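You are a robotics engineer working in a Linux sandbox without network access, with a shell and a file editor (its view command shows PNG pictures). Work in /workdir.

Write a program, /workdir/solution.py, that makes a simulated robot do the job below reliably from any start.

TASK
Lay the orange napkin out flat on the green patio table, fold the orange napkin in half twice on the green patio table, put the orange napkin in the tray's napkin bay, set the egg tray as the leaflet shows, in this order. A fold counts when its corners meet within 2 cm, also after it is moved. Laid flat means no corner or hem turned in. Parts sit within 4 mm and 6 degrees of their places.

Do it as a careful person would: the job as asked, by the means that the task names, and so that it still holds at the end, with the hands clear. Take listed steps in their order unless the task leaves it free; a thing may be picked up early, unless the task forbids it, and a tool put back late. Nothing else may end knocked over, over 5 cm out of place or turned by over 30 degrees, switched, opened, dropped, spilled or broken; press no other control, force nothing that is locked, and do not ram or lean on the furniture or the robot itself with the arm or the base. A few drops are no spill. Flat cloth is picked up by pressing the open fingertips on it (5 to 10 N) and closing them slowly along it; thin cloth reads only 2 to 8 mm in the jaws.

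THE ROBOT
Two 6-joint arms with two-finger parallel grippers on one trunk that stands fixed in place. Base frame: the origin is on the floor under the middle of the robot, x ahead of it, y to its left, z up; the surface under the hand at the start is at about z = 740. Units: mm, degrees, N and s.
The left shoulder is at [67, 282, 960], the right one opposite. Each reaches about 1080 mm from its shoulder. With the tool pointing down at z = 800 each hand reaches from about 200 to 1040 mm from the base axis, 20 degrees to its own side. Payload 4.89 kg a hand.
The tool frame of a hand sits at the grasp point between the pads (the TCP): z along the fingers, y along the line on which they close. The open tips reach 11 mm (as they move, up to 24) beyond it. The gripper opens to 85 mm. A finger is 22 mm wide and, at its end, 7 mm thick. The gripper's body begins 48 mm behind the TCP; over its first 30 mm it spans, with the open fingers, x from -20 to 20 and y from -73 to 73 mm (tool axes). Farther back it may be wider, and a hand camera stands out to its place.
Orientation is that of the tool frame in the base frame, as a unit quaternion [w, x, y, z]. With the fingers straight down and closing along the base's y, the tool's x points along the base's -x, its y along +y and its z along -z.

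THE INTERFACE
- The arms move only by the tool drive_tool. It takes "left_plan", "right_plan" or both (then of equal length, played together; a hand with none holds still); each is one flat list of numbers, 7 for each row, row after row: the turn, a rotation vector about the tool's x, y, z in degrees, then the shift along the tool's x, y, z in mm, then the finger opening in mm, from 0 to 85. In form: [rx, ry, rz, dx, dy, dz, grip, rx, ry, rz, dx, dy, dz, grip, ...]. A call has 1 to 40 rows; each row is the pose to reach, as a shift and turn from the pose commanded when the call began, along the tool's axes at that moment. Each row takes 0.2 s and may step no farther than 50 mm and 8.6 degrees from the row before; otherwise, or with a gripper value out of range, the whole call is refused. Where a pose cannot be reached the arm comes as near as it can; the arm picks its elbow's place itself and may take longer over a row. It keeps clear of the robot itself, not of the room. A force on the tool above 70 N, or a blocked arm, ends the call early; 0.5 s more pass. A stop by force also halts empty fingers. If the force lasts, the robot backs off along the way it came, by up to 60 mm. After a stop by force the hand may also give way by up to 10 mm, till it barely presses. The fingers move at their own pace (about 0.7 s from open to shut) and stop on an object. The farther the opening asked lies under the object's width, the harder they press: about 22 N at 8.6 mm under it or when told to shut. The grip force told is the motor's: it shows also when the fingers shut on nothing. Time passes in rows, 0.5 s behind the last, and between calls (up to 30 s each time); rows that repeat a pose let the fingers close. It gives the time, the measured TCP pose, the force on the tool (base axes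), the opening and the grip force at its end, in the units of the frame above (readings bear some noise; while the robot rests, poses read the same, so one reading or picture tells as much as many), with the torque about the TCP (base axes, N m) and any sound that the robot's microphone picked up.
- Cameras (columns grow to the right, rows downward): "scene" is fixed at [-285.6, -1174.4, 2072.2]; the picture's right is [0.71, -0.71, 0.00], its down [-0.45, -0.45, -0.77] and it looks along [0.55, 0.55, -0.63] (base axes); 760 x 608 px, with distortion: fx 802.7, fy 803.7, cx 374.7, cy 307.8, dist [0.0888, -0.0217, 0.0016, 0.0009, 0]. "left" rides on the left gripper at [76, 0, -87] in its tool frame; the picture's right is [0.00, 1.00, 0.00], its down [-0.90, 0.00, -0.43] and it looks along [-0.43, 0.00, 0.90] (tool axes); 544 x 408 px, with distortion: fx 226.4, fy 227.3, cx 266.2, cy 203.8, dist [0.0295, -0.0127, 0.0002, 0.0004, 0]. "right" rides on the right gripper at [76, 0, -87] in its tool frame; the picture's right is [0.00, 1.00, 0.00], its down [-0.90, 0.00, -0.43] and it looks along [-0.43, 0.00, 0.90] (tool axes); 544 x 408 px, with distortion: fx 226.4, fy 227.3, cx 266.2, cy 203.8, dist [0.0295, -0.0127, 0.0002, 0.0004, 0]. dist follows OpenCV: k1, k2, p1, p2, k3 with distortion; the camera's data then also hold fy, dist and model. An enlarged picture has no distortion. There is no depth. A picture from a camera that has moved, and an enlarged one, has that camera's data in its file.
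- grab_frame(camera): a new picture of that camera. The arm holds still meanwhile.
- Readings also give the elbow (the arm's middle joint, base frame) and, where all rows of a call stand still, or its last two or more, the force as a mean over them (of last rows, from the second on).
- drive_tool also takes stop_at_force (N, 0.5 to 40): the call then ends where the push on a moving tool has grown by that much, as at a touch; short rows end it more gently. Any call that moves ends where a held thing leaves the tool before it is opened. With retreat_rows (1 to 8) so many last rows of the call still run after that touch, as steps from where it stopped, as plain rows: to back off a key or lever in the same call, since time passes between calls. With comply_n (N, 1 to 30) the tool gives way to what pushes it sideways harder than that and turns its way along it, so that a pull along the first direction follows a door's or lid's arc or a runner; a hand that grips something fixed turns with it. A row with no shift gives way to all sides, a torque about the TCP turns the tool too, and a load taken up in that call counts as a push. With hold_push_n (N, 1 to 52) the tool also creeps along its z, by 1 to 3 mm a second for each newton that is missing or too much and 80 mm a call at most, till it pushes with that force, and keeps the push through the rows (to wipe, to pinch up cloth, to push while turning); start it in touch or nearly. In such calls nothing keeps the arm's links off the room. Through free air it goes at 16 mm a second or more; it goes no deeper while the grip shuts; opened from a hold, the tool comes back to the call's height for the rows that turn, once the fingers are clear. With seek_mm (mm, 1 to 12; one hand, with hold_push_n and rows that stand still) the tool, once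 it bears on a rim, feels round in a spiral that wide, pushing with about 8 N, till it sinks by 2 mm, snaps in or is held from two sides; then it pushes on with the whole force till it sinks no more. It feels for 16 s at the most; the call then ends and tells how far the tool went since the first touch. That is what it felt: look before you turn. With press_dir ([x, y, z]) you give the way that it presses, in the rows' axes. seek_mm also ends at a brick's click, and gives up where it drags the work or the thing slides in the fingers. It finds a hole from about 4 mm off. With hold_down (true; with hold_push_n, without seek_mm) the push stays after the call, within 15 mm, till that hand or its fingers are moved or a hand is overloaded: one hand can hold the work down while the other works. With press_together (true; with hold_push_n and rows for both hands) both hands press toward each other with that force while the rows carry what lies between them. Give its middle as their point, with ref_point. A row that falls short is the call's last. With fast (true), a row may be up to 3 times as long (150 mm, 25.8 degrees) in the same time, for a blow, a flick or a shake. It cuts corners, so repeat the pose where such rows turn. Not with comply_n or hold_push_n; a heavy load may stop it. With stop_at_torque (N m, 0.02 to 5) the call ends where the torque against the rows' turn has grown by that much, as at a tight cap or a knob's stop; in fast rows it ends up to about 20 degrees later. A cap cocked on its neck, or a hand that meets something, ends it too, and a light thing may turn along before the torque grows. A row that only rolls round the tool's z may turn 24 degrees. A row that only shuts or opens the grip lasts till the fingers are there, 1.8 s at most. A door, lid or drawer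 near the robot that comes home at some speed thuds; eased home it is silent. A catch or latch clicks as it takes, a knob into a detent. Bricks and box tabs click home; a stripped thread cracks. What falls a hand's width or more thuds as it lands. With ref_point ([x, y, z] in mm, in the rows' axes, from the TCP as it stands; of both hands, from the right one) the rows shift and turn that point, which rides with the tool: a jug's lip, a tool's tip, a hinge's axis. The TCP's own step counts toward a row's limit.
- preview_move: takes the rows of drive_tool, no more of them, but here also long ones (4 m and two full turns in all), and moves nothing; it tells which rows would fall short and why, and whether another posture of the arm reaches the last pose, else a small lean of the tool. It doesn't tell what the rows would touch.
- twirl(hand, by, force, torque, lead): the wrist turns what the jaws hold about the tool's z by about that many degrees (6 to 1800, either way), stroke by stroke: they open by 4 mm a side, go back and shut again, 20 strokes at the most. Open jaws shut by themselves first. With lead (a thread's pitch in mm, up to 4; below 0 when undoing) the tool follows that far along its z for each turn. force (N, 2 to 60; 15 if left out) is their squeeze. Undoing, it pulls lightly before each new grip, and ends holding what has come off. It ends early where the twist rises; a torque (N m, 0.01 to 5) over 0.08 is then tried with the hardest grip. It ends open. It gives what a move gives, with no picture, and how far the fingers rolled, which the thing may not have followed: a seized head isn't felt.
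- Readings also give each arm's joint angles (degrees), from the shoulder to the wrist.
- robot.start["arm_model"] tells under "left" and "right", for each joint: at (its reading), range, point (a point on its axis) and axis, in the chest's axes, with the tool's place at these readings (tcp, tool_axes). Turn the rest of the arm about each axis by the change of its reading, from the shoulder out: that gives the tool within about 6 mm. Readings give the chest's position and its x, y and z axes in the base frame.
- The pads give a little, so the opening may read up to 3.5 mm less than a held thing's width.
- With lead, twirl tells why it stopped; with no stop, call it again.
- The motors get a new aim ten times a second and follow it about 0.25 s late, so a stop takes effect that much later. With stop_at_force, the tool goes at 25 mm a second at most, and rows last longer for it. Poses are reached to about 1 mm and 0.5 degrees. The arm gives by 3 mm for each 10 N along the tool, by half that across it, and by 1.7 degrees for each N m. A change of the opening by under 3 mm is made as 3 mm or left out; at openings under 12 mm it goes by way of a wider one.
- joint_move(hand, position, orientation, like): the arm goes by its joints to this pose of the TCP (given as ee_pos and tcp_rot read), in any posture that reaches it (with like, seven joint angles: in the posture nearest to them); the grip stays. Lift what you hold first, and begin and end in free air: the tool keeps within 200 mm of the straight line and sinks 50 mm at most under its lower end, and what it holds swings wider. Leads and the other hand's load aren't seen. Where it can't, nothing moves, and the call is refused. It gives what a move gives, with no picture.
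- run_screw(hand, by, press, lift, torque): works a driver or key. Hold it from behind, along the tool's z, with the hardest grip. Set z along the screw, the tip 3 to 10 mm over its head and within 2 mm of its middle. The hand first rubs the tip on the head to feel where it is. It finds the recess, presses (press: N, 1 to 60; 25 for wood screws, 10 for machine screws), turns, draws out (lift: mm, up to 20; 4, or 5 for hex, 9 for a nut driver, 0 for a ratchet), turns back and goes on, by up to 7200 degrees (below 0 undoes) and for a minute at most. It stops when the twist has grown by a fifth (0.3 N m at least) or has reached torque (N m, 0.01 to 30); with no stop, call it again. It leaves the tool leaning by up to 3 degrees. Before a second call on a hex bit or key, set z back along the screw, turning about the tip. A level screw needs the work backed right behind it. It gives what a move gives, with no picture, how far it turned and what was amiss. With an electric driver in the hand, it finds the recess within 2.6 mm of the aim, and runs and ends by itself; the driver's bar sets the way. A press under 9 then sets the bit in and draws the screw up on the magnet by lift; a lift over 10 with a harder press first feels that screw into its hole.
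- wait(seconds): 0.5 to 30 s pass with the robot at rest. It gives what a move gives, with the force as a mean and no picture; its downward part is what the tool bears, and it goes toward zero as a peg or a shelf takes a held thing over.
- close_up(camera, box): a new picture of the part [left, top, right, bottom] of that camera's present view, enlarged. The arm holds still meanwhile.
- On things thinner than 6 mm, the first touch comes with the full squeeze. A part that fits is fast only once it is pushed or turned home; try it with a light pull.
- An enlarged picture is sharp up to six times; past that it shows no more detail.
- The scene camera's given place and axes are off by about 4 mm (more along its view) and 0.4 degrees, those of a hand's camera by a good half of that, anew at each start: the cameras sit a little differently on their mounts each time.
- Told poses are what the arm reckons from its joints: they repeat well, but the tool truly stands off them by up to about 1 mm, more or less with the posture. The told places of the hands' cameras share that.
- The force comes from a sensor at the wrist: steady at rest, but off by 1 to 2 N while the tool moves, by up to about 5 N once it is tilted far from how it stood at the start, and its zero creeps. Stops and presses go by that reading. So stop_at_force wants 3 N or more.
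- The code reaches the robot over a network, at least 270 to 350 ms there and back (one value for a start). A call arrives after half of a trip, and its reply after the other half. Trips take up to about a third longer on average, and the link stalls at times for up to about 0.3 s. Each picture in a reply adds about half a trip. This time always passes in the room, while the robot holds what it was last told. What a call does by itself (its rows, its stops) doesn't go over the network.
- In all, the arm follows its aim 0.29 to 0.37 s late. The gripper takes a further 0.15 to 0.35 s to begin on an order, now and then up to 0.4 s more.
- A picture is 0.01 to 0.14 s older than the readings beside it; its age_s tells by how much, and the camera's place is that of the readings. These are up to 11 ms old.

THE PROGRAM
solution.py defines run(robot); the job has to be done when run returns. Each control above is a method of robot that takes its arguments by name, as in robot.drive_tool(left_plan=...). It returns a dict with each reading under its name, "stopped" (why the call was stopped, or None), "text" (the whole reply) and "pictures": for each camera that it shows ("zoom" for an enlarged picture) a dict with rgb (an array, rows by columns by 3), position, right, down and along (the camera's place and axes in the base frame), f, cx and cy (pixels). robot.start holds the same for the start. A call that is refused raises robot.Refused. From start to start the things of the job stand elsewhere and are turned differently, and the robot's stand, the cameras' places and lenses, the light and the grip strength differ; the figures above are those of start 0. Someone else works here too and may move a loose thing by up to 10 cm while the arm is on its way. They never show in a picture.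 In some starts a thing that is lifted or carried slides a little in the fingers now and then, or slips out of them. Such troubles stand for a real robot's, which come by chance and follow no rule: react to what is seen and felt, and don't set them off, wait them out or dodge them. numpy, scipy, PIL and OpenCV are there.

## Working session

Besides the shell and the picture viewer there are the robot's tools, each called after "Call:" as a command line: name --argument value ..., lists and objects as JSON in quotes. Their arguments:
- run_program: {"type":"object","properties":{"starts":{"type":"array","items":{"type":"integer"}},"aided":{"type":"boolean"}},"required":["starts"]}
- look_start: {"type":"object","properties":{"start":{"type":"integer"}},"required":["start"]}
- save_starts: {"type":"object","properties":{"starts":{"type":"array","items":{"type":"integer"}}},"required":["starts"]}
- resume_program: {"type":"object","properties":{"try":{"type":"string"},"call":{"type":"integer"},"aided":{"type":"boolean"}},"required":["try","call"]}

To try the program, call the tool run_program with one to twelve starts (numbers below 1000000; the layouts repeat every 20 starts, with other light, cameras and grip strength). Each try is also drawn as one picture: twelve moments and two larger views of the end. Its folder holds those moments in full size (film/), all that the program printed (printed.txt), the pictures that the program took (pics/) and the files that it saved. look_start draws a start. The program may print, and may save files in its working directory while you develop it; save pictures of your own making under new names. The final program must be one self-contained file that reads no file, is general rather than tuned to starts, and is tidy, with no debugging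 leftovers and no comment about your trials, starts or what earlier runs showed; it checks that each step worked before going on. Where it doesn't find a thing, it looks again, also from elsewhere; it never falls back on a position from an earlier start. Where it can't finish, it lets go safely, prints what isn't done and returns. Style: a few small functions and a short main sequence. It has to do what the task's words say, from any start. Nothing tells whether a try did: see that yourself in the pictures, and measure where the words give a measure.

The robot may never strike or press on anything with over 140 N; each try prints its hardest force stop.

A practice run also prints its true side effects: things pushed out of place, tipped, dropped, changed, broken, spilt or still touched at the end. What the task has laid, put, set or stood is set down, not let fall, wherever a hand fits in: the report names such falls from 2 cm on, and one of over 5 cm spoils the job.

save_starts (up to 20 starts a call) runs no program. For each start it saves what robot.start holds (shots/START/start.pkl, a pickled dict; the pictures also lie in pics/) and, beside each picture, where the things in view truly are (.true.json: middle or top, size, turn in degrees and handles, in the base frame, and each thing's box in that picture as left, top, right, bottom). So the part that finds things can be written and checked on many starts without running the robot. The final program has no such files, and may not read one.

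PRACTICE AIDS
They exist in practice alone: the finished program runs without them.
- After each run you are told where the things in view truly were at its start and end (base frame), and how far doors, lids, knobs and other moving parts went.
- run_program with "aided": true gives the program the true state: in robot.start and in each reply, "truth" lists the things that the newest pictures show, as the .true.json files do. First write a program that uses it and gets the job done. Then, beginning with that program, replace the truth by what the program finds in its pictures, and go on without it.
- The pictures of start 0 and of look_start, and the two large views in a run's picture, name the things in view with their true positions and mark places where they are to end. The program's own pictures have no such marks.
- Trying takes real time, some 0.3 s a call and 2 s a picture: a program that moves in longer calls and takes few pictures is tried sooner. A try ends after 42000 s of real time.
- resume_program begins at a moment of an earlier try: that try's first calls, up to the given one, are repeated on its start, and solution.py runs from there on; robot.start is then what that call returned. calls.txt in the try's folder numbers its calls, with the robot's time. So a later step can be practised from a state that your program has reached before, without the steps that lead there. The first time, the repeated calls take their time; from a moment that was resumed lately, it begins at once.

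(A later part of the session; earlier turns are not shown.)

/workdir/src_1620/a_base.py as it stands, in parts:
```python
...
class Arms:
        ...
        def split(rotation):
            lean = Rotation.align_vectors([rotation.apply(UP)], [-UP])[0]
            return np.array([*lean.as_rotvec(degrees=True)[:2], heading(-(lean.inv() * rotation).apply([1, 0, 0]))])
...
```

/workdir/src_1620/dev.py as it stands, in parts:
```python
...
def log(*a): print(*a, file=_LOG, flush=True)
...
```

Call:
run_program --starts '[80,82,85,86,87,90,91,92,93,95,96,99]' --aided true

```text
start 80: the program ran to its end; ended at 484 s after 174 calls; force stops 0; side effects: none; picture: runs/039_start80/film.png
truly, at the start (base frame, mm): orange napkin middle [758.0, 88.0, 759.0], its own corners [[736.0, 119.0, 741.0], [662.0, 52.0, 741.0], [827.0, 41.0, 743.0], [822.0, 161.0, 741.0]], 24% lying open; green patio table top [830.0, 20.0, 740.0], turned -90.0 degrees; egg cup middle [898.0, -261.0, 762.0], turned 42.0 degrees; boiled egg middle [829.0, -152.0, 768.0], turned 159.0 degrees; egg cup middle [566.0, -128.0, 762.0], turned 35.0 degrees; boiled egg middle [707.0, -256.0, 768.0], turned -109.0 degrees; salt pot middle [631.0, -278.0, 767.0], turned 36.0 degrees; pepper pot middle [705.0, -164.0, 767.0], turned -84.0 degrees; honey pot middle [526.0, -371.0, 762.0], turned -28.0 degrees; honey pot lid middle [703.0, -458.0, 756.0], turned -135.0 degrees; egg tray middle [688.0, 358.0, 753.0], turned -90.0 degrees
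truly, at the end (base frame, mm): orange napkin middle [744.0, 363.0, 751.0], its own corners [[671.0, 285.0, 748.0], [680.0, 290.0, 747.0], [683.0, 289.0, 754.0], [670.0, 283.0, 751.0]], 25% lying open; green patio table top [830.0, 20.0, 740.0], turned -90.0 degrees; tray's napkin bay top [749.0, 358.0, 746.0], turned -90.0 degrees; egg cup middle [898.0, -261.0, 762.0], turned 42.0 degrees; boiled egg middle [898.0, -358.0, 768.0], turned 69.0 degrees; egg cup middle [533.0, -288.0, 762.0], turned 70.0 degrees; boiled egg middle [700.0, -330.0, 768.0], turned -79.0 degrees; salt pot middle [631.0, -278.0, 767.0], turned 36.0 degrees; pepper pot middle [616.0, -371.0, 767.0], turned -113.0 degrees; honey pot middle [526.0, -371.0, 762.0], turned -28.0 degrees; honey pot lid middle [703.0, -458.0, 756.0], turned -135.0 degrees; egg tray middle [688.0, 358.0, 753.0], turned -90.0 degrees; divider board middle [635.0, -713.0, 776.0], turned -90.0 degrees; cane plate middle [548.0, -760.0, 757.0], turned -90.0 degrees
napkin done 173

start 82: the program ran to its end; ended at 2594 s after 971 calls; force stops 0; side effects: none; picture: runs/039_start82/film.png
truly, at the start (base frame, mm): orange napkin middle [588.0, 135.0, 758.0], its own corners [[568.0, 170.0, 741.0], [500.0, 118.0, 741.0], [657.0, 55.0, 741.0], [707.0, 146.0, 752.0]], 24% lying open; green patio table top [680.0, 120.0, 740.0], turned -90.0 degrees; tray's napkin bay top [599.0, 458.0, 746.0], turned -90.0 degrees; egg cup middle [692.0, -62.0, 762.0], turned 0.0 degrees; boiled egg middle [460.0, -30.0, 768.0], turned -3.0 degrees; egg cup middle [523.0, -249.0, 762.0], turned -174.0 degrees; boiled egg middle [536.0, -40.0, 768.0], turned -69.0 degrees; pepper pot middle [507.0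, -184.0, 767.0], turned -33.0 degrees; honey pot middle [609.0, -350.0, 762.0], turned -89.0 degrees; honey pot lid middle [378.0, 26.0, 756.0], turned -165.0 degrees; leaflet middle [886.0, -191.0, 873.0], turned -94.0 degrees; egg tray middle [538.0, 458.0, 753.0], turned -90.0 degrees; roof board middle [685.0, -660.0, 790.0], turned -90.0 degrees; roof board middle [635.0, -660.0, 790.0], turned -90.0 degrees
truly, at the end (base frame, mm): orange napkin middle [516.0, 138.0, 744.0], its own corners [[469.0, 293.0, 741.0], [583.0, 280.0, 743.0], [593.0, -19.0, 742.0], [461.0, -10.0, 745.0]], 66% lying open; green patio table top [680.0, 120.0, 740.0], turned -90.0 degrees; tray's napkin bay top [599.0, 458.0, 746.0], turned -90.0 degrees; egg cup middle [718.0, -312.0, 762.0], turned -45.0 degrees; boiled egg middle [469.0, -310.0, 760.0], turned 48.0 degrees; egg cup middle [523.0, -249.0, 762.0], turned -174.0 degrees; boiled egg middle [522.0, -336.0, 760.0], turned 19.0 degrees; salt pot middle [367.0, -216.0, 767.0], turned -104.0 degrees; pepper pot middle [507.0, -184.0, 767.0], turned -33.0 degrees; honey pot middle [609.0, -350.0, 762.0], turned -89.0 degrees; honey pot lid middle [394.0, -353.0, 756.0], turned -165.0 degrees; divider board middle [485.0, -613.0, 776.0], turned -90.0 degrees; egg tray middle [538.0, 458.0, 753.0], turned -90.0 degrees; grooved shelf board middle [535.0, -660.0, 776.0], turned -90.0 degrees; cane plate middle [398.0, -660.0, 757.0], turned -90.0 degrees; divider board middle [485.0, -707.0, 776.0], turned -90.0 degrees
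dev time limit

start 85: the program ran to its end; ended at 1165 s after 406 calls; force stops 0; side effects: none; picture: runs/039_start85/film.png
truly, at the start (base frame, mm): orange napkin middle [646.0, 4.0, 759.0], its own corners [[610.0, 32.0, 741.0], [562.0, -34.0, 741.0], [743.0, -58.0, 741.0], [708.0, 102.0, 741.0]], 26% lying open; green patio table top [780.0, 20.0, 740.0], turned -90.0 degrees; tray's napkin bay top [699.0, 358.0, 746.0], turned -90.0 degrees; egg cup middle [493.0, -505.0, 762.0], turned -146.0 degrees; boiled egg middle [604.0, -144.0, 768.0], turned -85.0 degrees; egg cup middle [577.0, -498.0, 762.0], turned 35.0 degrees; boiled egg middle [710.0, -453.0, 768.0], turned -175.0 degrees; salt pot middle [497.0, -66.0, 767.0], turned -170.0 degrees; pepper pot middle [824.0, -149.0, 767.0], turned -141.0 degrees; honey pot middle [628.0, -399.0, 762.0], turned 0.0 degrees; honey pot lid middle [620.0, -276.0, 756.0], turned -163.0 degrees; leaflet middle [978.0, -328.0, 873.0], turned -93.0 degrees; egg tray middle [638.0, 358.0, 753.0], turned -90.0 degrees
truly, at the end (base frame, mm): orange napkin middle [695.0, 356.0, 752.0], its own corners [[642.0, 279.0, 747.0], [618.0, 289.0, 759.0], [626.0, 283.0, 760.0], [635.0, 298.0, 758.0]], 25% lying open; green patio table top [780.0, 20.0, 740.0], turned -90.0 degrees; tray's napkin bay top [699.0, 358.0, 746.0], turned -90.0 degrees; egg cup middle [493.0, -505.0, 762.0], turned -146.0 degrees; boiled egg middle [525.0, -290.0, 768.0], turned -85.0 degrees; egg cup middle [577.0, -498.0, 762.0], turned 35.0 degrees; boiled egg middle [710.0, -453.0, 768.0], turned -175.0 degrees; salt pot middle [496.0, -374.0, 767.0], turned -154.0 degrees; pepper pot middle [805.0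, -415.0, 767.0], turned -156.0 degrees; honey pot middle [628.0, -399.0, 762.0], turned 0.0 degrees; honey pot lid middle [620.0, -276.0, 756.0], turned -163.0 degrees; egg tray middle [638.0, 358.0, 753.0], turned -90.0 degrees; divider board middle [585.0, -713.0, 776.0], turned -90.0 degrees; cane plate middle [498.0, -760.0, 757.0], turned -90.0 degrees; grooved shelf board middle [635.0, -760.0, 776.0], turned -90.0 degrees
napkin done 405

start 86: the program ran to its end; ended at 459 s after 165 calls; force stops 0; side effects: none; picture: runs/039_start86/film.png
truly, at the start (base frame, mm): orange napkin middle [834.0, -14.0, 760.0], its own corners [[801.0, 9.0, 741.0], [784.0, -101.0, 741.0], [921.0, -27.0, 741.0], [938.0, 55.0, 741.0]], 25% lying open; green patio table top [880.0, -80.0, 740.0], turned -90.0 degrees; tray's napkin bay top [799.0, 258.0, 746.0], turned -90.0 degrees; egg cup middle [704.0, -330.0, 762.0], turned -99.0 degrees; boiled egg middle [809.0, -227.0, 768.0], turned -131.0 degrees; egg cup middle [605.0, -270.0, 762.0], turned 107.0 degrees; boiled egg middle [853.0, -513.0, 768.0], turned -166.0 degrees; salt pot middle [578.0, -551.0, 767.0], turned 155.0 degrees; pepper pot middle [923.0, -189.0, 767.0], turned 147.0 degrees; honey pot middle [767.0, -527.0, 762.0], turned 144.0 degrees; honey pot lid middle [701.0, -237.0, 756.0], turned 3.0 degrees; egg tray middle [738.0, 258.0, 753.0], turned -90.0 degrees
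truly, at the end (base frame, mm): orange napkin middle [788.0, 247.0, 750.0], its own corners [[712.0, 181.0, 754.0], [713.0, 190.0, 755.0], [718.0, 176.0, 757.0], [717.0, 173.0, 756.0]], 26% lying open; green patio table top [880.0, -80.0, 740.0], turned -90.0 degrees; tray's napkin bay top [799.0, 258.0, 746.0], turned -90.0 degrees; egg cup middle [702.0, -388.0, 762.0], turned -69.0 degrees; boiled egg middle [925.0, -556.0, 768.0], turned -100.0 degrees; egg cup middle [601.0, -388.0, 762.0], turned 107.0 degrees; boiled egg middle [853.0, -513.0, 768.0], turned -166.0 degrees; salt pot middle [578.0, -551.0, 767.0], turned 155.0 degrees; pepper pot middle [840.0, -598.0, 767.0], turned 178.0 degrees; honey pot middle [767.0, -527.0, 762.0], turned 144.0 degrees; honey pot lid middle [673.0, -472.0, 756.0], turned 18.0 degrees
napkin done 164

start 87: the program ran to its end; ended at 929 s after 320 calls; force stops 0; side effects: none; picture: runs/039_start87/film.png
truly, at the start (base frame, mm): orange napkin middle [709.0, 138.0, 760.0], its own corners [[697.0, 175.0, 741.0], [626.0, 145.0, 741.0], [784.0, 44.0, 741.0], [802.0, 190.0, 750.0]], 23% lying open; green patio table top [780.0, 120.0, 740.0], turned -90.0 degrees; tray's napkin bay top [699.0, 458.0, 746.0], turned -90.0 degrees; egg cup middle [588.0, -198.0, 762.0], turned -80.0 degrees; boiled egg middle [645.0, -96.0, 760.0], turned -86.0 degrees; egg cup middle [624.0, -50.0, 762.0], turned -111.0 degrees; boiled egg middle [532.0, -69.0, 768.0], turned -165.0 degrees; salt pot middle [575.0, -269.0, 767.0], turned 108.0 degrees; pepper pot middle [503.0, -285.0, 767.0], turned -119.0 degrees; honey pot middle [632.0, -333.0, 762.0], turned -160.0 degrees; honey pot lid middle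 [767.0, -310.0, 756.0], turned 52.0 degrees; egg tray middle [638.0, 458.0, 753.0], turned -90.0 degrees
truly, at the end (base frame, mm): orange napkin middle [695.0, 456.0, 753.0], its own corners [[616.0, 387.0, 749.0], [626.0, 381.0, 761.0], [627.0, 384.0, 761.0], [620.0, 396.0, 760.0]], 24% lying open; green patio table top [780.0, 120.0, 740.0], turned -90.0 degrees; tray's napkin bay top [699.0, 458.0, 746.0], turned -90.0 degrees; egg cup middle [588.0, -198.0, 762.0], turned -80.0 degrees; boiled egg middle [654.0, -243.0, 760.0], turned -176.0 degrees; egg cup middle [541.0, -373.0, 762.0], turned -50.0 degrees; boiled egg middle [499.0, -191.0, 768.0], turned 165.0 degrees; salt pot middle [575.0, -269.0, 767.0], turned 108.0 degrees; pepper pot middle [503.0, -285.0, 767.0], turned -119.0 degrees; honey pot middle [632.0, -333.0, 762.0], turned -160.0 degrees; honey pot lid middle [767.0, -310.0, 756.0], turned 52.0 degrees; divider board middle [585.0, -613.0, 776.0], turned -90.0 degrees; egg tray middle [638.0, 458.0, 753.0], turned -90.0 degrees; cane plate middle [498.0, -660.0, 757.0], turned -90.0 degrees; grooved shelf board middle [635.0, -660.0, 776.0], turned -90.0 degrees; divider board middle [585.0, -707.0, 776.0], turned -90.0 degrees
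napkin done 319

start 90: the program ran to its end; ended at 2152 s after 747 calls; force stops 0; side effects: none; picture: runs/039_start90/film.png
truly, at the start (base frame, mm): orange napkin middle [737.0, 188.0, 760.0], its own corners [[707.0, 221.0, 741.0], [647.0, 138.0, 746.0], [801.0, 136.0, 741.0], [855.0, 250.0, 741.0]], 27% lying open; green patio table top [830.0, 120.0, 740.0], turned -90.0 degrees; tray's napkin bay top [749.0, 458.0, 746.0], turned -90.0 degrees; egg cup middle [663.0, -272.0, 762.0], turned 178.0 degrees; boiled egg middle [717.0, -127.0, 768.0], turned -30.0 degrees; egg cup middle [828.0, -41.0, 762.0], turned -64.0 degrees; boiled egg middle [569.0, -36.0, 768.0], turned -64.0 degrees; salt pot middle [700.0, -61.0, 767.0], turned 33.0 degrees; pepper pot middle [586.0, -136.0, 767.0], turned 97.0 degrees; honey pot middle [918.0, -87.0, 762.0], turned -10.0 degrees; honey pot lid middle [602.0, -399.0, 756.0], turned -1.0 degrees; egg tray middle [688.0, 458.0, 753.0], turned -90.0 degrees
truly, at the end (base frame, mm): orange napkin middle [669.0, 148.0, 743.0], its own corners [[514.0, 203.0, 752.0], [510.0, 21.0, 741.0], [804.0, 3.0, 752.0], [789.0, 184.0, 751.0]], 73% lying open; green patio table top [830.0, 120.0, 740.0], turned -90.0 degrees; tray's napkin bay top [749.0, 458.0, 746.0], turned -90.0 degrees; egg cup middle [663.0, -272.0, 762.0], turned 178.0 degrees; boiled egg middle [703.0, -190.0, 768.0], turned 15.0 degrees; egg cup middle [885.0, -288.0, 762.0], turned -94.0 degrees; boiled egg middle [746.0, -317.0, 768.0], turned -48.0 degrees; salt pot middle [563.0, -276.0, 767.0], turned 48.0 degrees; pepper pot middle [591.0, -191.0, 767.0], turned 111.0 degrees; honey pot middle [900.0, -191.0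, 762.0], turned -9.0 degrees; honey pot lid middle [602.0, -399.0, 756.0], turned -1.0 degrees; divider board middle [635.0, -613.0, 776.0], turned -90.0 degrees; cane plate middle [548.0, -660.0, 757.0], turned -90.0 degrees; egg tray middle [688.0, 458.0, 753.0], turned -90.0 degrees; divider board middle [635.0, -707.0, 776.0], turned -90.0 degrees; grooved shelf board middle [685.0, -660.0, 776.0], turned -90.0 degrees
dev time limit

start 91: the program ran to its end; ended at 2132 s after 747 calls; force stops 0; side effects: none; picture: runs/039_start91/film.png
truly, at the start (base frame, mm): orange napkin middle [614.0, 145.0, 758.0], its own corners [[578.0, 171.0, 741.0], [535.0, 85.0, 741.0], [713.0, 121.0, 741.0], [654.0, 255.0, 743.0]], 22% lying open; green patio table top [680.0, 70.0, 740.0], turned -90.0 degrees; tray's napkin bay top [599.0, 408.0, 746.0], turned -90.0 degrees; egg cup middle [400.0, -439.0, 762.0], turned -160.0 degrees; boiled egg middle [626.0, -81.0, 768.0], turned -18.0 degrees; egg cup middle [552.0, -403.0, 762.0], turned 151.0 degrees; boiled egg middle [596.0, -262.0, 768.0], turned -19.0 degrees; salt pot middle [396.0, -318.0, 767.0], turned 178.0 degrees; pepper pot middle [645.0, -345.0, 767.0], turned -6.0 degrees; honey pot middle [434.0, -221.0, 762.0], turned 94.0 degrees; honey pot lid middle [723.0, -441.0, 756.0], turned -70.0 degrees; egg tray middle [538.0, 408.0, 753.0], turned -90.0 degrees; leaflet middle [874.0, -112.0, 873.0], turned -86.0 degrees; roof board middle [685.0, -710.0, 790.0], turned -90.0 degrees; roof board middle [635.0, -710.0, 790.0], turned -90.0 degrees
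truly, at the end (base frame, mm): orange napkin middle [467.0, 267.0, 756.0], its own corners [[330.0, 232.0, 742.0], [461.0, 440.0, 766.0], [411.0, 295.0, 746.0], [564.0, 96.0, 741.0]], 46% lying open; green patio table top [680.0, 70.0, 740.0], turned -90.0 degrees; tray's napkin bay top [599.0, 408.0, 746.0], turned -90.0 degrees; egg cup middle [400.0, -439.0, 762.0], turned -160.0 degrees; boiled egg middle [511.0, -279.0, 768.0], turned 12.0 degrees; egg cup middle [552.0, -403.0, 762.0], turned 151.0 degrees; boiled egg middle [596.0, -262.0, 768.0], turned -19.0 degrees; salt pot middle [396.0, -318.0, 767.0], turned 178.0 degrees; pepper pot middle [645.0, -345.0, 767.0], turned -6.0 degrees; honey pot middle [434.0, -221.0, 762.0], turned 94.0 degrees; honey pot lid middle [723.0, -441.0, 756.0], turned -70.0 degrees; egg tray middle [538.0, 408.0, 753.0], turned -90.0 degrees; divider board middle [485.0, -663.0, 776.0], turned -90.0 degrees; grooved shelf board middle [535.0, -710.0, 776.0], turned -90.0 degrees; cane plate middle [398.0, -710.0, 757.0], turned -90.0 degrees; plain shelf board middle [585.0, -710.0, 776.0], turned -90.0 degrees
dev time limit

start 92: the program ran to its end; ended at 1782 s after 617 calls; force stops 0; side effects: none; picture: runs/039_start92/film.png
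truly, at the start (base frame, mm): orange napkin middle [708.0, 123.0, 759.0], its own corners [[668.0, 151.0, 741.0], [614.0, 88.0, 747.0], [788.0, 81.0, 743.0], [813.0, 217.0, 741.0]], 28% lying open; green patio table top [830.0, 70.0, 740.0], turned -90.0 degrees; tray's napkin bay top [749.0, 408.0, 746.0], turned -90.0 degrees; egg cup middle [883.0, -248.0, 762.0], turned -86.0 degrees; boiled egg middle [693.0, -463.0, 768.0], turned -44.0 degrees; egg cup middle [876.0, -95.0, 762.0], turned 163.0 degrees; boiled egg middle [759.0, -76.0, 768.0], turned -84.0 degrees; salt pot middle [610.0, -71.0, 767.0], turned 27.0 degrees; pepper pot middle [656.0, -297.0, 767.0], turned -106.0 degrees; honey pot middle [582.0, -277.0, 762.0], turned -54.0 degrees; honey pot lid middle [834.0, -365.0, 756.0], turned -165.0 degrees; egg tray middle [688.0, 408.0, 753.0], turned -90.0 degrees
truly, at the end (base frame, mm): orange napkin middle [756.0, 401.0, 752.0], its own corners [[704.0, 329.0, 758.0], [679.0, 345.0, 771.0], [686.0, 332.0, 759.0], [691.0, 329.0, 762.0]], 24% lying open; green patio table top [830.0, 70.0, 740.0], turned -90.0 degrees; tray's napkin bay top [749.0, 408.0, 746.0], turned -90.0 degrees; egg cup middle [883.0, -248.0, 762.0], turned -86.0 degrees; boiled egg middle [693.0, -463.0, 768.0], turned -44.0 degrees; egg cup middle [914.0, -380.0, 762.0], turned 164.0 degrees; boiled egg middle [718.0, -362.0, 760.0], turned 176.0 degrees; salt pot middle [536.0, -366.0, 767.0], turned 27.0 degrees; honey pot middle [582.0, -277.0, 762.0], turned -54.0 degrees; honey pot lid middle [834.0, -365.0, 756.0], turned -165.0 degrees; egg tray middle [688.0, 408.0, 753.0], turned -90.0 degrees; divider board middle [635.0, -663.0, 776.0], turned -90.0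 degrees; cane plate middle [548.0, -710.0, 757.0], turned -90.0 degrees; grooved shelf board middle [685.0, -710.0, 776.0], turned -90.0 degrees; divider board middle [635.0, -757.0, 776.0], turned -90.0 degrees
napkin done 616

start 93: the program ran to its end; ended at 2423 s after 894 calls; force stops 0; side effects: none; picture: runs/039_start93/film.png
truly, at the start (base frame, mm): orange napkin middle [619.0, -37.0, 760.0], its own corners [[587.0, 0.0, 741.0], [530.0, -61.0, 741.0], [699.0, -73.0, 751.0], [718.0, 34.0, 751.0]], 23% lying open; green patio table top [730.0, -80.0, 740.0], turned -90.0 degrees; tray's napkin bay top [649.0, 258.0, 746.0], turned -90.0 degrees; egg cup middle [728.0, -580.0, 762.0], turned -74.0 degrees; boiled egg middle [793.0, -311.0, 768.0], turned -133.0 degrees; egg cup middle [782.0, -493.0, 762.0], turned 68.0 degrees; boiled egg middle [644.0, -397.0, 768.0], turned 132.0 degrees; salt pot middle [688.0, -221.0, 767.0], turned 74.0 degrees; pepper pot middle [509.0, -591.0, 767.0], turned 98.0 degrees; honey pot middle [551.0, -443.0, 762.0], turned -13.0 degrees; honey pot lid middle [643.0, -483.0, 756.0], turned 18.0 degrees; egg tray middle [588.0, 258.0, 753.0], turned -90.0 degrees
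truly, at the end (base frame, mm): orange napkin middle [628.0, -130.0, 747.0], its own corners [[596.0, -84.0, 748.0], [697.0, 60.0, 744.0], [472.0, -117.0, 755.0], [604.0, -278.0, 750.0]], 51% lying open; green patio table top [730.0, -80.0, 740.0], turned -90.0 degrees; tray's napkin bay top [649.0, 258.0, 746.0], turned -90.0 degrees; egg cup middle [728.0, -580.0, 762.0], turned -74.0 degrees; boiled egg middle [796.0, -388.0, 768.0], turned -133.0 degrees; egg cup middle [782.0, -493.0, 762.0], turned 68.0 degrees; boiled egg middle [644.0, -397.0, 768.0], turned 132.0 degrees; salt pot middle [474.0, -389.0, 767.0], turned 104.0 degrees; pepper pot middle [509.0, -591.0, 767.0], turned 98.0 degrees; honey pot middle [551.0, -443.0, 762.0], turned -13.0 degrees; honey pot lid middle [643.0, -483.0, 756.0], turned 18.0 degrees; egg tray middle [588.0, 258.0, 753.0], turned -90.0 degrees; divider board middle [535.0, -813.0, 776.0], turned -90.0 degrees
dev time limit

start 95: the program ran to its end; ended at 1169 s after 393 calls; force stops 0; side effects: none; picture: runs/039_start95/film.png
truly, at the start (base frame, mm): orange napkin middle [666.0, -14.0, 760.0], its own corners [[644.0, 20.0, 741.0], [566.0, -40.0, 744.0], [734.0, -107.0, 741.0], [784.0, 14.0, 742.0]], 25% lying open; green patio table top [780.0, -30.0, 740.0], turned -90.0 degrees; tray's napkin bay top [699.0, 308.0, 746.0], turned -90.0 degrees; egg cup middle [696.0, -450.0, 762.0], turned 39.0 degrees; boiled egg middle [486.0, -310.0, 768.0], turned 83.0 degrees; egg cup middle [501.0, -234.0, 762.0], turned -178.0 degrees; boiled egg middle [818.0, -223.0, 768.0], turned -53.0 degrees; salt pot middle [560.0, -578.0, 767.0], turned 150.0 degrees; pepper pot middle [469.0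, -105.0, 767.0], turned 42.0 degrees; honey pot middle [558.0, -463.0, 762.0], turned 177.0 degrees; honey pot lid middle [830.0, -358.0, 756.0], turned 78.0 degrees; egg tray middle [638.0, 308.0, 753.0], turned -90.0 degrees
truly, at the end (base frame, mm): orange napkin middle [701.0, 308.0, 750.0], its own corners [[629.0, 229.0, 750.0], [659.0, 241.0, 749.0], [630.0, 245.0, 758.0], [634.0, 243.0, 746.0]], 27% lying open; green patio table top [780.0, -30.0, 740.0], turned -90.0 degrees; tray's napkin bay top [699.0, 308.0, 746.0], turned -90.0 degrees; egg cup middle [696.0, -450.0, 762.0], turned 39.0 degrees; boiled egg middle [486.0, -310.0, 768.0], turned 83.0 degrees; egg cup middle [575.0, -336.0, 762.0], turned 137.0 degrees; boiled egg middle [814.0, -463.0, 768.0], turned -52.0 degrees; salt pot middle [560.0, -578.0, 767.0], turned 150.0 degrees; pepper pot middle [477.0, -407.0, 767.0], turned 57.0 degrees; honey pot middle [558.0, -463.0, 762.0], turned 177.0 degrees; honey pot lid middle [830.0, -358.0, 756.0], turned 78.0 degrees; egg tray middle [638.0, 308.0, 753.0], turned -90.0 degrees; divider board middle [585.0, -763.0, 776.0], turned -90.0 degrees
napkin done 392

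start 96: the program ran to its end; ended at 2387 s after 829 calls; force stops 0; side effects: none; picture: runs/039_start96/film.png
truly, at the start (base frame, mm): orange napkin middle [597.0, 110.0, 758.0], its own corners [[560.0, 148.0, 741.0], [507.0, 48.0, 741.0], [670.0, 57.0, 746.0], [714.0, 188.0, 741.0]], 31% lying open; green patio table top [730.0, 70.0, 740.0], turned -90.0 degrees; tray's napkin bay top [649.0, 408.0, 746.0], turned -90.0 degrees; egg cup middle [634.0, -77.0, 762.0], turned -1.0 degrees; boiled egg middle [643.0, -198.0, 768.0], turned -36.0 degrees; egg cup middle [617.0, -427.0, 762.0], turned -66.0 degrees; boiled egg middle [760.0, -286.0, 768.0], turned 59.0 degrees; salt pot middle [769.0, -25.0, 767.0], turned -33.0 degrees; pepper pot middle [567.0, -213.0, 767.0], turned -30.0 degrees; honey pot middle [720.0, -388.0, 762.0], turned -10.0 degrees; honey pot lid middle [574.0, -296.0, 756.0], turned 158.0 degrees; leaflet middle [940.0, -196.0, 873.0], turned -85.0 degrees; egg tray middle [588.0, 408.0, 753.0], turned -90.0 degrees
truly, at the end (base frame, mm): orange napkin middle [539.0, 42.0, 759.0], its own corners [[482.0, 47.0, 743.0], [645.0, 71.0, 761.0], [511.0, 100.0, 741.0], [498.0, 11.0, 744.0]], 25% lying open; green patio table top [730.0, 70.0, 740.0], turned -90.0 degrees; tray's napkin bay top [649.0, 408.0, 746.0], turned -90.0 degrees; egg cup middle [530.0, -421.0, 762.0], turned -16.0 degrees; boiled egg middle [503.0, -338.0, 768.0], turned -6.0 degrees; egg cup middle [617.0, -427.0, 762.0], turned -66.0 degrees; boiled egg middle [760.0, -286.0, 768.0], turned 59.0 degrees; salt pot middle [796.0, -436.0, 767.0], turned -33.0 degrees; pepper pot middle [501.0, -240.0, 767.0], turned -90.0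 degrees; honey pot middle [720.0, -388.0, 762.0], turned -10.0 degrees; honey pot lid middle [574.0, -296.0, 756.0], turned 158.0 degrees; egg tray middle [588.0, 408.0, 753.0], turned -90.0 degrees; divider board middle [535.0, -663.0, 776.0], turned -90.0 degrees; cane plate middle [448.0, -710.0, 757.0], turned -90.0 degrees; grooved shelf board middle [585.0, -710.0, 776.0], turned -90.0 degrees; divider board middle [535.0, -757.0, 776.0], turned -90.0 degrees
dev time limit

start 99: the program ran to its end; ended at 2449 s after 870 calls; force stops 0; side effects: none; picture: runs/039_start99/film.png
truly, at the start (base frame, mm): orange napkin middle [598.0, 4.0, 758.0], its own corners [[576.0, 34.0, 741.0], [526.0, -36.0, 741.0], [689.0, -49.0, 741.0], [653.0, 80.0, 749.0]], 20% lying open; green patio table top [730.0, -30.0, 740.0], turned -90.0 degrees; tray's napkin bay top [649.0, 308.0, 746.0], turned -90.0 degrees; egg cup middle [470.0, -184.0, 762.0], turned -168.0 degrees; boiled egg middle [697.0, -178.0, 768.0], turned 21.0 degrees; egg cup middle [601.0, -314.0, 762.0], turned 21.0 degrees; boiled egg middle [754.0, -525.0, 768.0], turned 169.0 degrees; salt pot middle [524.0, -315.0, 767.0], turned 41.0 degrees; pepper pot middle [605.0, -225.0, 767.0], turned 113.0 degrees; honey pot middle [784.0, -333.0, 762.0], turned -180.0 degrees; honey pot lid middle [450.0, -368.0, 756.0], turned 95.0 degrees; egg tray middle [588.0, 308.0, 753.0], turned -90.0 degrees; leaflet middle [941.0, -218.0, 873.0], turned -96.0 degrees
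truly, at the end (base frame, mm): orange napkin middle [486.0, 139.0, 754.0], its own corners [[496.0, 350.0, 773.0], [472.0, 157.0, 741.0], [488.0, -76.0, 746.0], [484.0, 123.0, 742.0]], 47% lying open; green patio table top [730.0, -30.0, 740.0], turned -90.0 degrees; tray's napkin bay top [649.0, 308.0, 746.0], turned -90.0 degrees; egg cup middle [478.0, -451.0, 762.0], turned 162.0 degrees; boiled egg middle [646.0, -465.0, 768.0], turned 81.0 degrees; egg cup middle [601.0, -314.0, 762.0], turned 21.0 degrees; boiled egg middle [754.0, -525.0, 768.0], turned 169.0 degrees; salt pot middle [524.0, -315.0, 767.0], turned 41.0 degrees; pepper pot middle [561.0, -395.0, 767.0], turned 83.0 degrees; honey pot middle [784.0, -333.0, 762.0], turned -180.0 degrees; honey pot lid middle [450.0, -368.0, 756.0], turned 95.0 degrees; egg tray middle [588.0, 308.0, 753.0], turned -90.0 degrees; divider board middle [535.0, -763.0, 776.0], turned -90.0 degrees
dev time limit
```

```bash
cd /workdir; ./dec4.py runs/039_start{80,82,85,86,87,90} | cut -c1-200 | sed 's/  */ /g'
```

```text
== 039_start80 front 469.0 470.3 #174 r=951
 #138 1 flat#120 16[ 9 7 11] 13[8 7 8] | [164 325] 0.51 11 blunt [2 2 7 3] dent 5 short [[2 0] [3 3]] #62lay_tail:stopped in row 5 (left hand): the held thing left the tool b22 b21 w1.6,7.5
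 #156 2 **16[ 9 15 7] | [163 166] 0.257 9 blunt [9 3 3 1] dent 3 short [[2 13]] b21 b19 w2.1,2.1
 #173 3 **15[13 7 7] | [161 161] 0.244 10 blunt [7 8 5 5] dent 5 short [[11 2]] w4.4
== 039_start82 front 318.25 319.8 UNFINISHED dev time limit #971 r=5434
 #177 1 flat#133 293[291 4 33] 286[284 4 35] | [291 320] 0.921 7 blunt [7 3 3 1] dent 3 short [[-3 2] [-6 -1]] b22 b23 w0.0,0.0 b22 b23 w0.0,0.0 b22 b23 w0.0,0.0 b21 b23 w0.0,0.0
 #289 1 flat#248 300[298 15 31] 264[261 21 31] | [291 321] 0.882 22 blunt [7 7 2 3] dent 8 short [[-6 4] [-4 -3]] b24 b23 w2.1,0.0 b42 b24 b41 b25 b40 b25
 #432 1 flat#388 309[309 4 14] 290[288 1 34] | [311 320] 0.937 18 blunt [11 2 3 4] dent 12 short [[3 1] [3 -2]] b23 b22 w0.0,1.3 b23 b22 w0.0,1.6 b24 b22 w0.0,1.6 b24 b22 w0.0,1.6
 #604 1 flat#562 300[299 15 21] 289[287 8 31] | [299 324] 0.924 11 blunt [11 3 3 5] dent 13 short [[-3 3] [2 -1]] b23 b19 w0.0,1.6 b23 b20 w0.0,8.1 b25 b30 b25 b30
 #699 1 flat#681 4[2 3 0] 18[ 0 1 18] | [161 328] 0.506 11 blunt [2 2 4 3] dent 4 short [[-3 1] [-8 5]] b25 b20 w2.1,1.6
 #743 2 **308[306 14 32] | [307 162] 0.47 14 blunt [6 5 2 4] dent 9 short [[5 -7]] b23 b22 b23 b22 b26 b24 b26 b24
 #833 1 flat#792 296[295 17 24] 291[289 18 29] | [291 322] 0.889 14 blunt [4 8 4 3] dent 12 short [[1 -2] [-3 1]] b23 b26 w2.3,0.0 b39 b29 b33 b29 b32 b28
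 #958 1 flat#914 286[284 3 36] 285[284 12 22] | [293 320] 0.912 10 blunt [4 7 1 4] dent 7 short [[-1 -1] [2 2]] b20 b25 w2.1,0.0 b26 b26 w0.0,0.0 b26 b26 w0.0,0.0 b26 b26 w0.0,0.0
== 039_start85 front 419.0 419.9 #406 r=2557
 #145 1 flat#127 10[9 2 4] 11[4 9 5] | [160 323] 0.493 12 blunt [5 3 3 10] dent 4 short [[6 4] [8 -2]] b24 b16 w1.6,1.6
 #163 2 **43[38 15 20] | [175 164] 0.274 15 blunt [4 3 12 13] dent 5 short [[7 7]] b22 b18 w2.3,2.0
 #270 1 flat#252 8[1 4 7] 25[23 8 6] | [166 318] 0.5 13 blunt [4 2 5 10] dent 5 short [[0 2] [-10 2]] b24 b22 w2.0,1.6
 #370 1 flat#343 19[16 6 9] 17[ 6 16 2] | [162 321] 0.494 12 blunt [6 2 5 4] dent 4 short [[4 1] [1 -2]] b22 b24 w0.8,1.6 b23 b23 w1.6,2.0
 #388 2 **23[22 19 4] | [161 162] 0.254 11 blunt [4 2 10 9] dent 7 short [[9 -5]] b23 b19 w2.0,2.3
 #405 3 **29[24 19 13] | [158 155] 0.228 9 blunt [8 2 9 4] dent 11 short [[-1 8]] w4.7
== 039_start86 front 525.25 519.7 #165 r=829
 #129 1 flat#111 4[3 3 0] 11[5 8 5] | [161 320] 0.498 7 blunt [2 3 3 5] dent 4 short [[5 0] [8 3]] b22 b23 w1.6,1.6
 #147 2 **18[12 13 11] | [161 166] 0.256 8 blunt [4 3 8 7] dent 4 short [[-1 5]] b24 b23 w7.2,2.8
 #164 3 **17[ 6 17 3] | [159 154] 0.233 10 blunt [8 4 7 3] dent 5 short [[2 0]] w3.2
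== 039_start87 front 421.5 420.0 #320 r=2195
 #182 1 flat#164 25[18 1 18] 23[14 17 5] | [146 323] 0.458 7 blunt [2 1 7 2] dent 5 short [[24 3] [20 4]] b20 b23 w2.1,2.4
 #284 1 flat#266 7[1 6 3] 23[15 0 17] | [160 321] 0.49 10 blunt [4 4 2 8] dent 5 short [[1 -1] [6 3]] b20 b21 w1.8,1.8
 #302 2 **15[11 11 10] | [159 162] 0.25 8 blunt [2 2 6 8] dent 3 short [[6 7]] b24 b24 w2.1,2.4
 #319 3 **17[11 15 12] | [158 164] 0.235 16 blunt [8 7 12 3] dent 8 short [[3 9]] w4.9
== 039_start90 front 471.1187584237225 470.9 UNFINISHED dev time limit #747 r=5418
 #166 1 flat#148 25[25 3 4] 14[ 5 8 11] | [159 326] 0.468 14 blunt [5 2 7 6] dent 12 short [[17 5] [-7 3]] b23 b23 w1.6,9.6
 #327 1 flat#309 50[49 7 3] 32[26 9 16] | [158 327] 0.481 16 blunt [4 8 8 4] dent 7 short [[-8 8] [-14 7]] b22 b25 w1.9,1.6
 #608 1 flat#572 18[17 6 3] 16[ 9 12 5] | [163 322] 0.504 9 blunt [2 3 4 7] dent 9 short [[-6 0] [0 5]] b19 b22 w1.6,0.0 b19 b23 w1.6,0.0 b20 b22 w1.6,1.6
 #626 2 **23[14 22 7] | [160 169] 0.258 12 blunt [12 6 8 8] dent 3 short [[-2 -11]] b23 b26 w1.9,1.6
```

```bash
cd /workdir && ./dec4.py runs/039_start{91,92,93,95,96,99} | sed 's/  */ /g; s/|.*short \[\[[-0-9 ]*\]\( \[[-0-9 ]*\]\)*\]//' | cut -c1-170; cat > w9.py <<'EOF'
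import sys,re,json,glob,numpy as np
# near corners: flat, slid, scooped, gripped
for d in sorted(glob.glob('runs/'+sys.argv[1]+'_*')):
    L=open(d+'/log.txt').read().split('\n'); front=float([l for l in L if l.startswith('   front')][0].split()[-1]); seq=[]; 
    for l in L:
        m=re.search(r'\[\[-?\d+, -?\d+, \d+\].*?\]\]',l)
        if l.startswith('#') and m: seq.append((l.split()[0],l.split()[1],np.array(json.loads(m.group(0))),l))
        if l.startswith('   neat 0'): seq.append(('','neat',seq[-1][2],l))
    k=0
    for i,(n,f,c,l) in enumerate(seq):
        if f=='neat' and seq[i+1][1]=='slide':
            j=next((j for j in range(i,min(i+16,len(seq)-3)) if seq[j][1]=='take_overhang'),None)
            if j is None: continue
            idx=sorted(np.argsort(c[:,0])[:2],key=lambda a:-c[a,1]); far=sorted(np.argsort(c[:,0])[2:],key=lambda a:-c[a,1])
            w=re.findall(r' w([\d.]+)',seq[j+2][3])
            print(d[-2:],n or seq[j][0],'farz',c[far,2]-740,*[f"| z{c[a,2]-740} "+' '.join(f"({s[2][a,0]-front:.0f},{s[2][a,2]-740})" for s in (seq[j-1],seq[j+1],seq[j+2]))+' w'+ww for a,ww in zip(idx,w)])
EOF
python w9.py 039 | head -48
```

```text
== 039_start91 front 322.0 320.0 UNFINISHED dev time limit #747 r=5430
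 #136 1 flat#109 24[15 5 18] 5[3 4 2]  b23 b20 w1.5,0.0 b24 b20 w1.5,1.5
 #154 2 **40[27 32 14]  b19 b17 w3.6,2.4
 #285 1 flat#258 26[22 2 13] 8[8 1 1]  b23 b22 w1.5,0.0 b24 b23 w1.5,1.5
 #303 2 **194[158 117 11]  b18 b18 w1.5,2.0
 #430 1 flat#412 25[23 2 10] 19[13 12 6]  b24 b24 w1.5,2.0
 #474 2 **302[301 32 31]  b25 b23 w0.0,2.0 b27 b27 w0.0,2.0 b26 b27 w0.0,3.6 b27 b28 w0.0,3.6
 #641 1 flat#623 27[25 0 10] 21[21 0 4]  #556lay_across:stopped in row 4 (right hand): the held thing left the tool b23 b22 w2.0,8.0
 #718 1 flat#700 2[2 1 0] 19[19 1 1]  b22 b22 w2.4,2.7
 #736 2 **179[128 127 15]  b23 b21 w1.5,1.5
== 039_start92 front 472.03574473791934 469.8 #617 r=4161
 #134 1 flat#116 14[13 2 5] 2[1 1 1]  b23 b22 w1.5,1.5
 #152 2 **30[14 28 6]  b17 b17 w2.1,2.1
 #169 3 **32[30 15 3]  w3.9
 #268 1 flat#250 36[13 22 25] 42[ 4 18 38]  b23 b24 w2.1,1.5
 #482 1 flat#464 22[19 10 3] 15[ 8 0 13]  b26 b27 w1.5,8.4
 #500 2 **24[ 8 21 13]  b18 b18 w2.1,1.5
 #581 1 flat#563 14[13 3 5] 19[ 0 11 15]  b24 b28 w2.1,2.1
 #599 2 **28[19 15 15]  b17 b23 w2.1,2.1
 #616 3 **32[25 16 13]  w3.6
== 039_start93 front 369.60798532935166 370.7 UNFINISHED dev time limit #894 r=5421
 #141 1 flat#97 294[292 12 32] 298[298 12 7]  b19 b25 w2.0,0.0 b22 b26 w1.6,0.0 b22 b26 w1.6,0.0 b22 b26 w1.6,0.0
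 #292 1 flat#274 13[11 1 7] 7[4 5 2]  #178lay_tail:stopped in row 14 (left hand): the held thing left the tool b22 b19 w2.3,1.6
 #408 1 flat#390 17[16 2 4] 16[12 9 4]  b22 b18 w1.6,1.6
 #452 2 **312[311 19 7]  b27 b23 b26 b23 b26 b23 b26 b24
 #533 1 flat#497 4[1 4 0] 14[ 2 10 9]  b20 b22 w0.0,1.6 b19 b24 w0.0,2.0 b19 b24 w1.6,1.6
 #577 2 **310[310 5 25]  b23 b27 b24 b27 b24 b27 b24 b27
 #648 1 flat#630 19[18 2 5] 13[10 8 1]  b18 b23 w1.6,1.6
 #691 2 **308[308 25 5]  b27 b28 b34 b35 b24 b24 b26 b26
 #780 1 flat#736 306[305 6 27] 305[305 3 14]  b19 b25 w0.0,0.0 b19 b25 w0.0,0.0 b20 b24 w0.0,0.0 b20 b25 w0.0,0.0
== 039_start95 front 425.99993896484375 419.7 #393 r=2966
 #126 1 flat#108 3[3 1 1] 11[9 3 5]  b20 b24 w1.6,1.6
 #144 2 **16[15 11 4]  b30 b26 w2.4,1.9
 #161 3 **21[ 7 21 8]  w3.1
 #218 1 flat#200 8[6 0 5] 14[12 7 4]  b20 b20 w1.6,1.6
 #236 2 **18[ 8 16 7]  b25 b21 w2.4,1.9
 #253 3 **21[10 17 16]  w3.1
 #357 1 flat#339 32[22 9 21] 10[8 6 1]  b22 b20 w1.6,1.6
 #375 2 **33[15 32 4]  b27 b24 w1.9,2.9
 #392 3 **32[30 16 12]  w3.1
== 039_start96 front 368.25 370.2 UNFINISHED dev time limit #829 r=5446
 #132 1 flat#114 5[2 5 1] 16[12 6 9]  b23 b24 w1.6,1.6
 #175 2 **299[297 15 35]  b19 b13 b25 b19 w0.0,0.0 b26 b19 w0.0,0.0 b26 b20 w0.0,0.0
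 #315 1 flat#297 19[ 1 15 12] 26[25 2 6]  b25 b22 w2.1,1.6
 #432 1 flat#414 7[6 4 1] 13[9 4 8]  b24 b23 w2.1,1.6
 #652 1 flat#608 293[291 12 30] 306[305 12 19]  #455lay_tail:stopped in row 34 (left hand): the held thing left the tool b26 b21 w1.6,0.0 b27 b21 w1.6,0.0 b27 b22 w1.6,0.
 #741 1 flat#723 9[8 4 3] 20[11 7 15]  b22 b21 w1.6,1.6
 #759 2 **28[18 13 22]  b21 b20 w2.1,2.1
 #776 3 **29[13 26 19]  w7.5
== 039_start99 front 372.0 370.2 UNFINISHED dev time limit #870 r=5432
 #151 1 flat#111 310[309 2 18] 258[258 16 1]  #97stroke:stopped in row 3 (left hand): the held thing left the tool b34 b7 b37 b8 b37 b9 b37 b9
 #240 1 flat#222 182[178 35 8] 212[211 14 6]  b23 b22 w1.7,2.0 #234make:stopped in row 8 (left hand): the held thing left the tool 
 #310 1 flat#292 6[2 6 1] 5[4 2 3]  b22 b20 w1.7,1.7
 #354 2 **313[313 8 34]  b20 b17 w0.0,1.7 b19 b18 w0.0,1.7 b19 b17 w0.0,1.7 b19 b18 w0.0,1.7
 #504 1 flat#486 9[1 7 6] 8[8 0 1]  b17 b26 w1.7,1.7
 #548 2 **304[303 8 28]  b25 b27 w0.0,0.0 b26 b27 w0.0,0.0 b27 b28 w0.0,0.0 b26 b27 w0.0,0.0
 #669 1 flat#625 307[ 18 306 19] 308[ 2 308 6]  b22 b23 w1.7,0.0 b22 b23 w1.7,0.8 b22 b23 w1.7,0.0 b22 b23 w1.7,0.0
 #764 1 flat#746 5[0 2 5] 4[3 3 0]  b19 b23 w1.7,1.7
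 #808 2 **299[298 4 24]  b24 b28 w0.0,0.0 b24 b28 w0.0,0.0 b24 b29 w0.0,0.0 b24 b28 w0.0,0.0
80 #129 farz [ 1 11] | z1 (-13,-25) (-16,1) (-16,20) w1.6 | z5 (-19,-20) (-19,21) (-18,18) w7.5
82 #142 farz [10  7] | z1 (-2,-26) (-2,-26) (-2,-25) w0.0 | z5 (-7,-25) (-7,-25) (-7,-25) w0.0
82 #257 farz [ 1 10] | z1 (0,-20) (0,-20) (0,3) w2.1 | z8 (-21,-20) (-21,-20) (-19,-22) w0.0
82 #397 farz [9 5] | z1 (0,-23) (0,-23) (0,-24) w0.0 | z1 (-15,-17) (-15,-17) (-7,11) w1.3
82 #571 farz [ 5 11] | z1 (-2,-26) (-2,-26) (-2,-26) w0.0 | z10 (-22,4) (-22,4) (-11,15) w1.6
82 #690 farz [ 4 12] | z1 (-19,-26) (-19,-26) (-9,9) w2.1 | z12 (-25,-7) (-25,-7) (-5,8) w1.6
82 #801 farz [6 1] | z3 (-14,-19) (-14,-19) (-10,12) w2.3 | z1 (-9,-23) (-9,-23) (-7,-25) w0.0
82 #923 farz [ 4 11] | z1 (-14,-11) (-14,-11) (-4,7) w2.1 | z1 (-1,-24) (-1,-24) (-1,-24) w0.0
85 #136 farz [ 1 10] | z7 (-21,-12) (-14,22) (-15,21) w1.6 | z8 (-16,7) (-12,15) (-11,16) w1.6
85 #261 farz [9 1] | z5 (-13,-19) (-13,8) (-5,9) w2.0 | z2 (-15,-16) (-16,17) (-15,21) w1.6
85 #352 farz [6 4] | z7 (-27,-2) (-12,32) (-10,16) w0.8 | z1 (-8,-22) (-9,-2) (-6,4) w1.6
86 #120 farz [ 2 10] | z1 (-18,-23) (-14,7) (-13,13) w1.6 | z3 (-21,-19) (-21,17) (-19,25) w1.6
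87 #173 farz [11  8] | z15 (-19,-16) (-14,19) (-3,6) w2.1 | z7 (-14,-21) (-12,11) (-10,12) w2.4
87 #275 farz [ 1 15] | z1 (-13,-13) (-19,1) (-19,11) w1.8 | z1 (-17,-14) (-19,14) (-15,21) w1.8
90 #157 farz [10  7] | z1 (-9,-26) (-4,11) (-8,11) w1.6 | z1 (-11,-23) (-7,-5) (-6,4) w9.6
90 #318 farz [ 1 18] | z5 (-16,-21) (-12,14) (-4,8) w1.9 | z8 (-17,-23) (-10,4) (-6,6) w1.6
90 #581 farz [12 14] | z23 (-20,9) (0,26) (-9,26) w1.6 | z1 (-5,-16) (-2,-3) (-5,-15) w0.0
91 #118 farz [16  1] | z7 (-14,-20) (-10,14) (-11,16) w1.5 | z1 (-3,-20) (-6,-9) (-6,-18) w0.0
91 #267 farz [20  3] | z1 (-13,-22) (-20,15) (-13,19) w1.5 | z1 (-5,-21) (-6,-8) (-4,-22) w0.0
91 #421 farz [9 3] | z16 (-21,-3) (-9,24) (-10,15) w1.5 | z2 (-10,-23) (-6,10) (-4,6) w2.0
91 #632 farz [10  8] | z1 (0,-23) (-7,5) (-4,8) w2.0 | z1 (-13,-24) (-15,11) (-9,10) w8.0
91 #709 farz [5 1] | z6 (-19,-20) (-24,16) (-10,14) w2.4 | z18 (-24,-9) (-12,19) (-10,15) w2.7
92 #125 farz [12 10] | z3 (-21,-14) (-18,20) (-19,24) w1.5 | z1 (-5,-18) (-8,-5) (-7,-1) w1.5
92 #259 farz [ 1 10] | z11 (-26,-12) (-17,27) (-21,27) w2.1 | z18 (-30,1) (-11,33) (-20,27) w1.5
92 #473 farz [ 9 13] | z1 (-9,-27) (-12,6) (-9,12) w1.5 | z1 (-3,-26) (-6,-2) (-4,3) w8.4
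92 #572 farz [ 4 12] | z-5 (-5,-25) (-10,5) (-6,9) w2.1 | z1 (-2,-21) (-7,1) (-5,6) w2.1
93 #106 farz [ 1 10] | z7 (-20,-3) (-20,-3) (-13,19) w2.0 | z1 (-9,-21) (-9,-21) (-10,-22) w0.0
93 #283 farz [7 1] | z12 (-23,-2) (-23,-2) (-17,23) w2.3 | z7 (-21,-2) (-21,-2) (-8,10) w1.6
93 #399 farz [1 1] | z10 (-19,5) (-19,5) (-9,15) w1.6 | z1 (-13,1) (-13,1) (-7,10) w1.6
93 #506 farz [1 5] | z7 (-20,-4) (-20,-4) (-16,2) w0.0 | z7 (-23,-1) (-23,-1) (-18,24) w1.6
93 #639 farz [1 2] | z14 (-10,14) (-10,14) (-8,14) w1.6 | z1 (-16,-7) (-16,-7) (-13,15) w1.6
93 #745 farz [1 8] | z8 (-19,-9) (-19,-9) (-19,-9) w0.0 | z7 (-17,-20) (-17,-20) (-18,-19) w0.0
95 #117 farz [ 3 13] | z2 (-16,-9) (-17,14) (-14,18) w1.6 | z1 (-15,-16) (-19,11) (-14,20) w1.6
95 #209 farz [1 2] | z2 (-18,-5) (-16,10) (-9,13) w1.6 | z1 (-18,-6) (-18,7) (-11,15) w1.6
95 #348 farz [1 2] | z9 (-17,-14) (-14,15) (-10,15) w1.6 | z7 (-6,-16) (-7,-7) (-6,-1) w1.6
96 #123 farz [ 1 10] | z1 (-16,-19) (-19,7) (-13,20) w1.6 | z12 (-23,-12) (-11,18) (-12,18) w1.6
96 #306 farz [20  1] | z1 (-13,-23) (-18,18) (-14,19) w2.1 | z1 (-2,-22) (-5,10) (-6,9) w1.6
96 #423 farz [ 1 16] | z1 (-18,-18) (-20,19) (-18,24) w2.1 | z8 (-20,-3) (-13,23) (-13,19) w1.6
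96 #617 farz [ 8 13] | z11 (-19,-8) (-9,31) (-17,24) w1.6 | z1 (-7,-17) (-7,-8) (-7,-17) w0.0
96 #732 farz [1 1] | z1 (-18,-9) (-20,3) (-19,13) w1.6 | z3 (-20,6) (-18,12) (-11,17) w1.6
99 #231 farz [ 5 12] | z1 (-7,-23) (-4,-5) (-8,0) w1.7 | z1 (-19,-13) (-22,17) (-17,22) w2.0
99 #301 farz [11 13] | z1 (-5,-24) (-11,7) (-11,16) w1.7 | z1 (-19,-13) (-20,16) (-18,23) w1.7
99 #495 farz [7 1] | z2 (-15,-11) (-17,11) (-12,15) w1.7 | z5 (-14,-24) (-13,3) (-16,21) w1.7
99 #634 farz [7 1] | z10 (-21,-15) (-12,34) (-18,24) w1.7 | z7 (-8,-23) (-13,-11) (-9,-21) w0.0
99 #755 farz [1 1] | z13 (-20,10) (-14,19) (-14,20) w1.7 | z1 (-14,-22) (-17,7) (-18,25) w1.7
```

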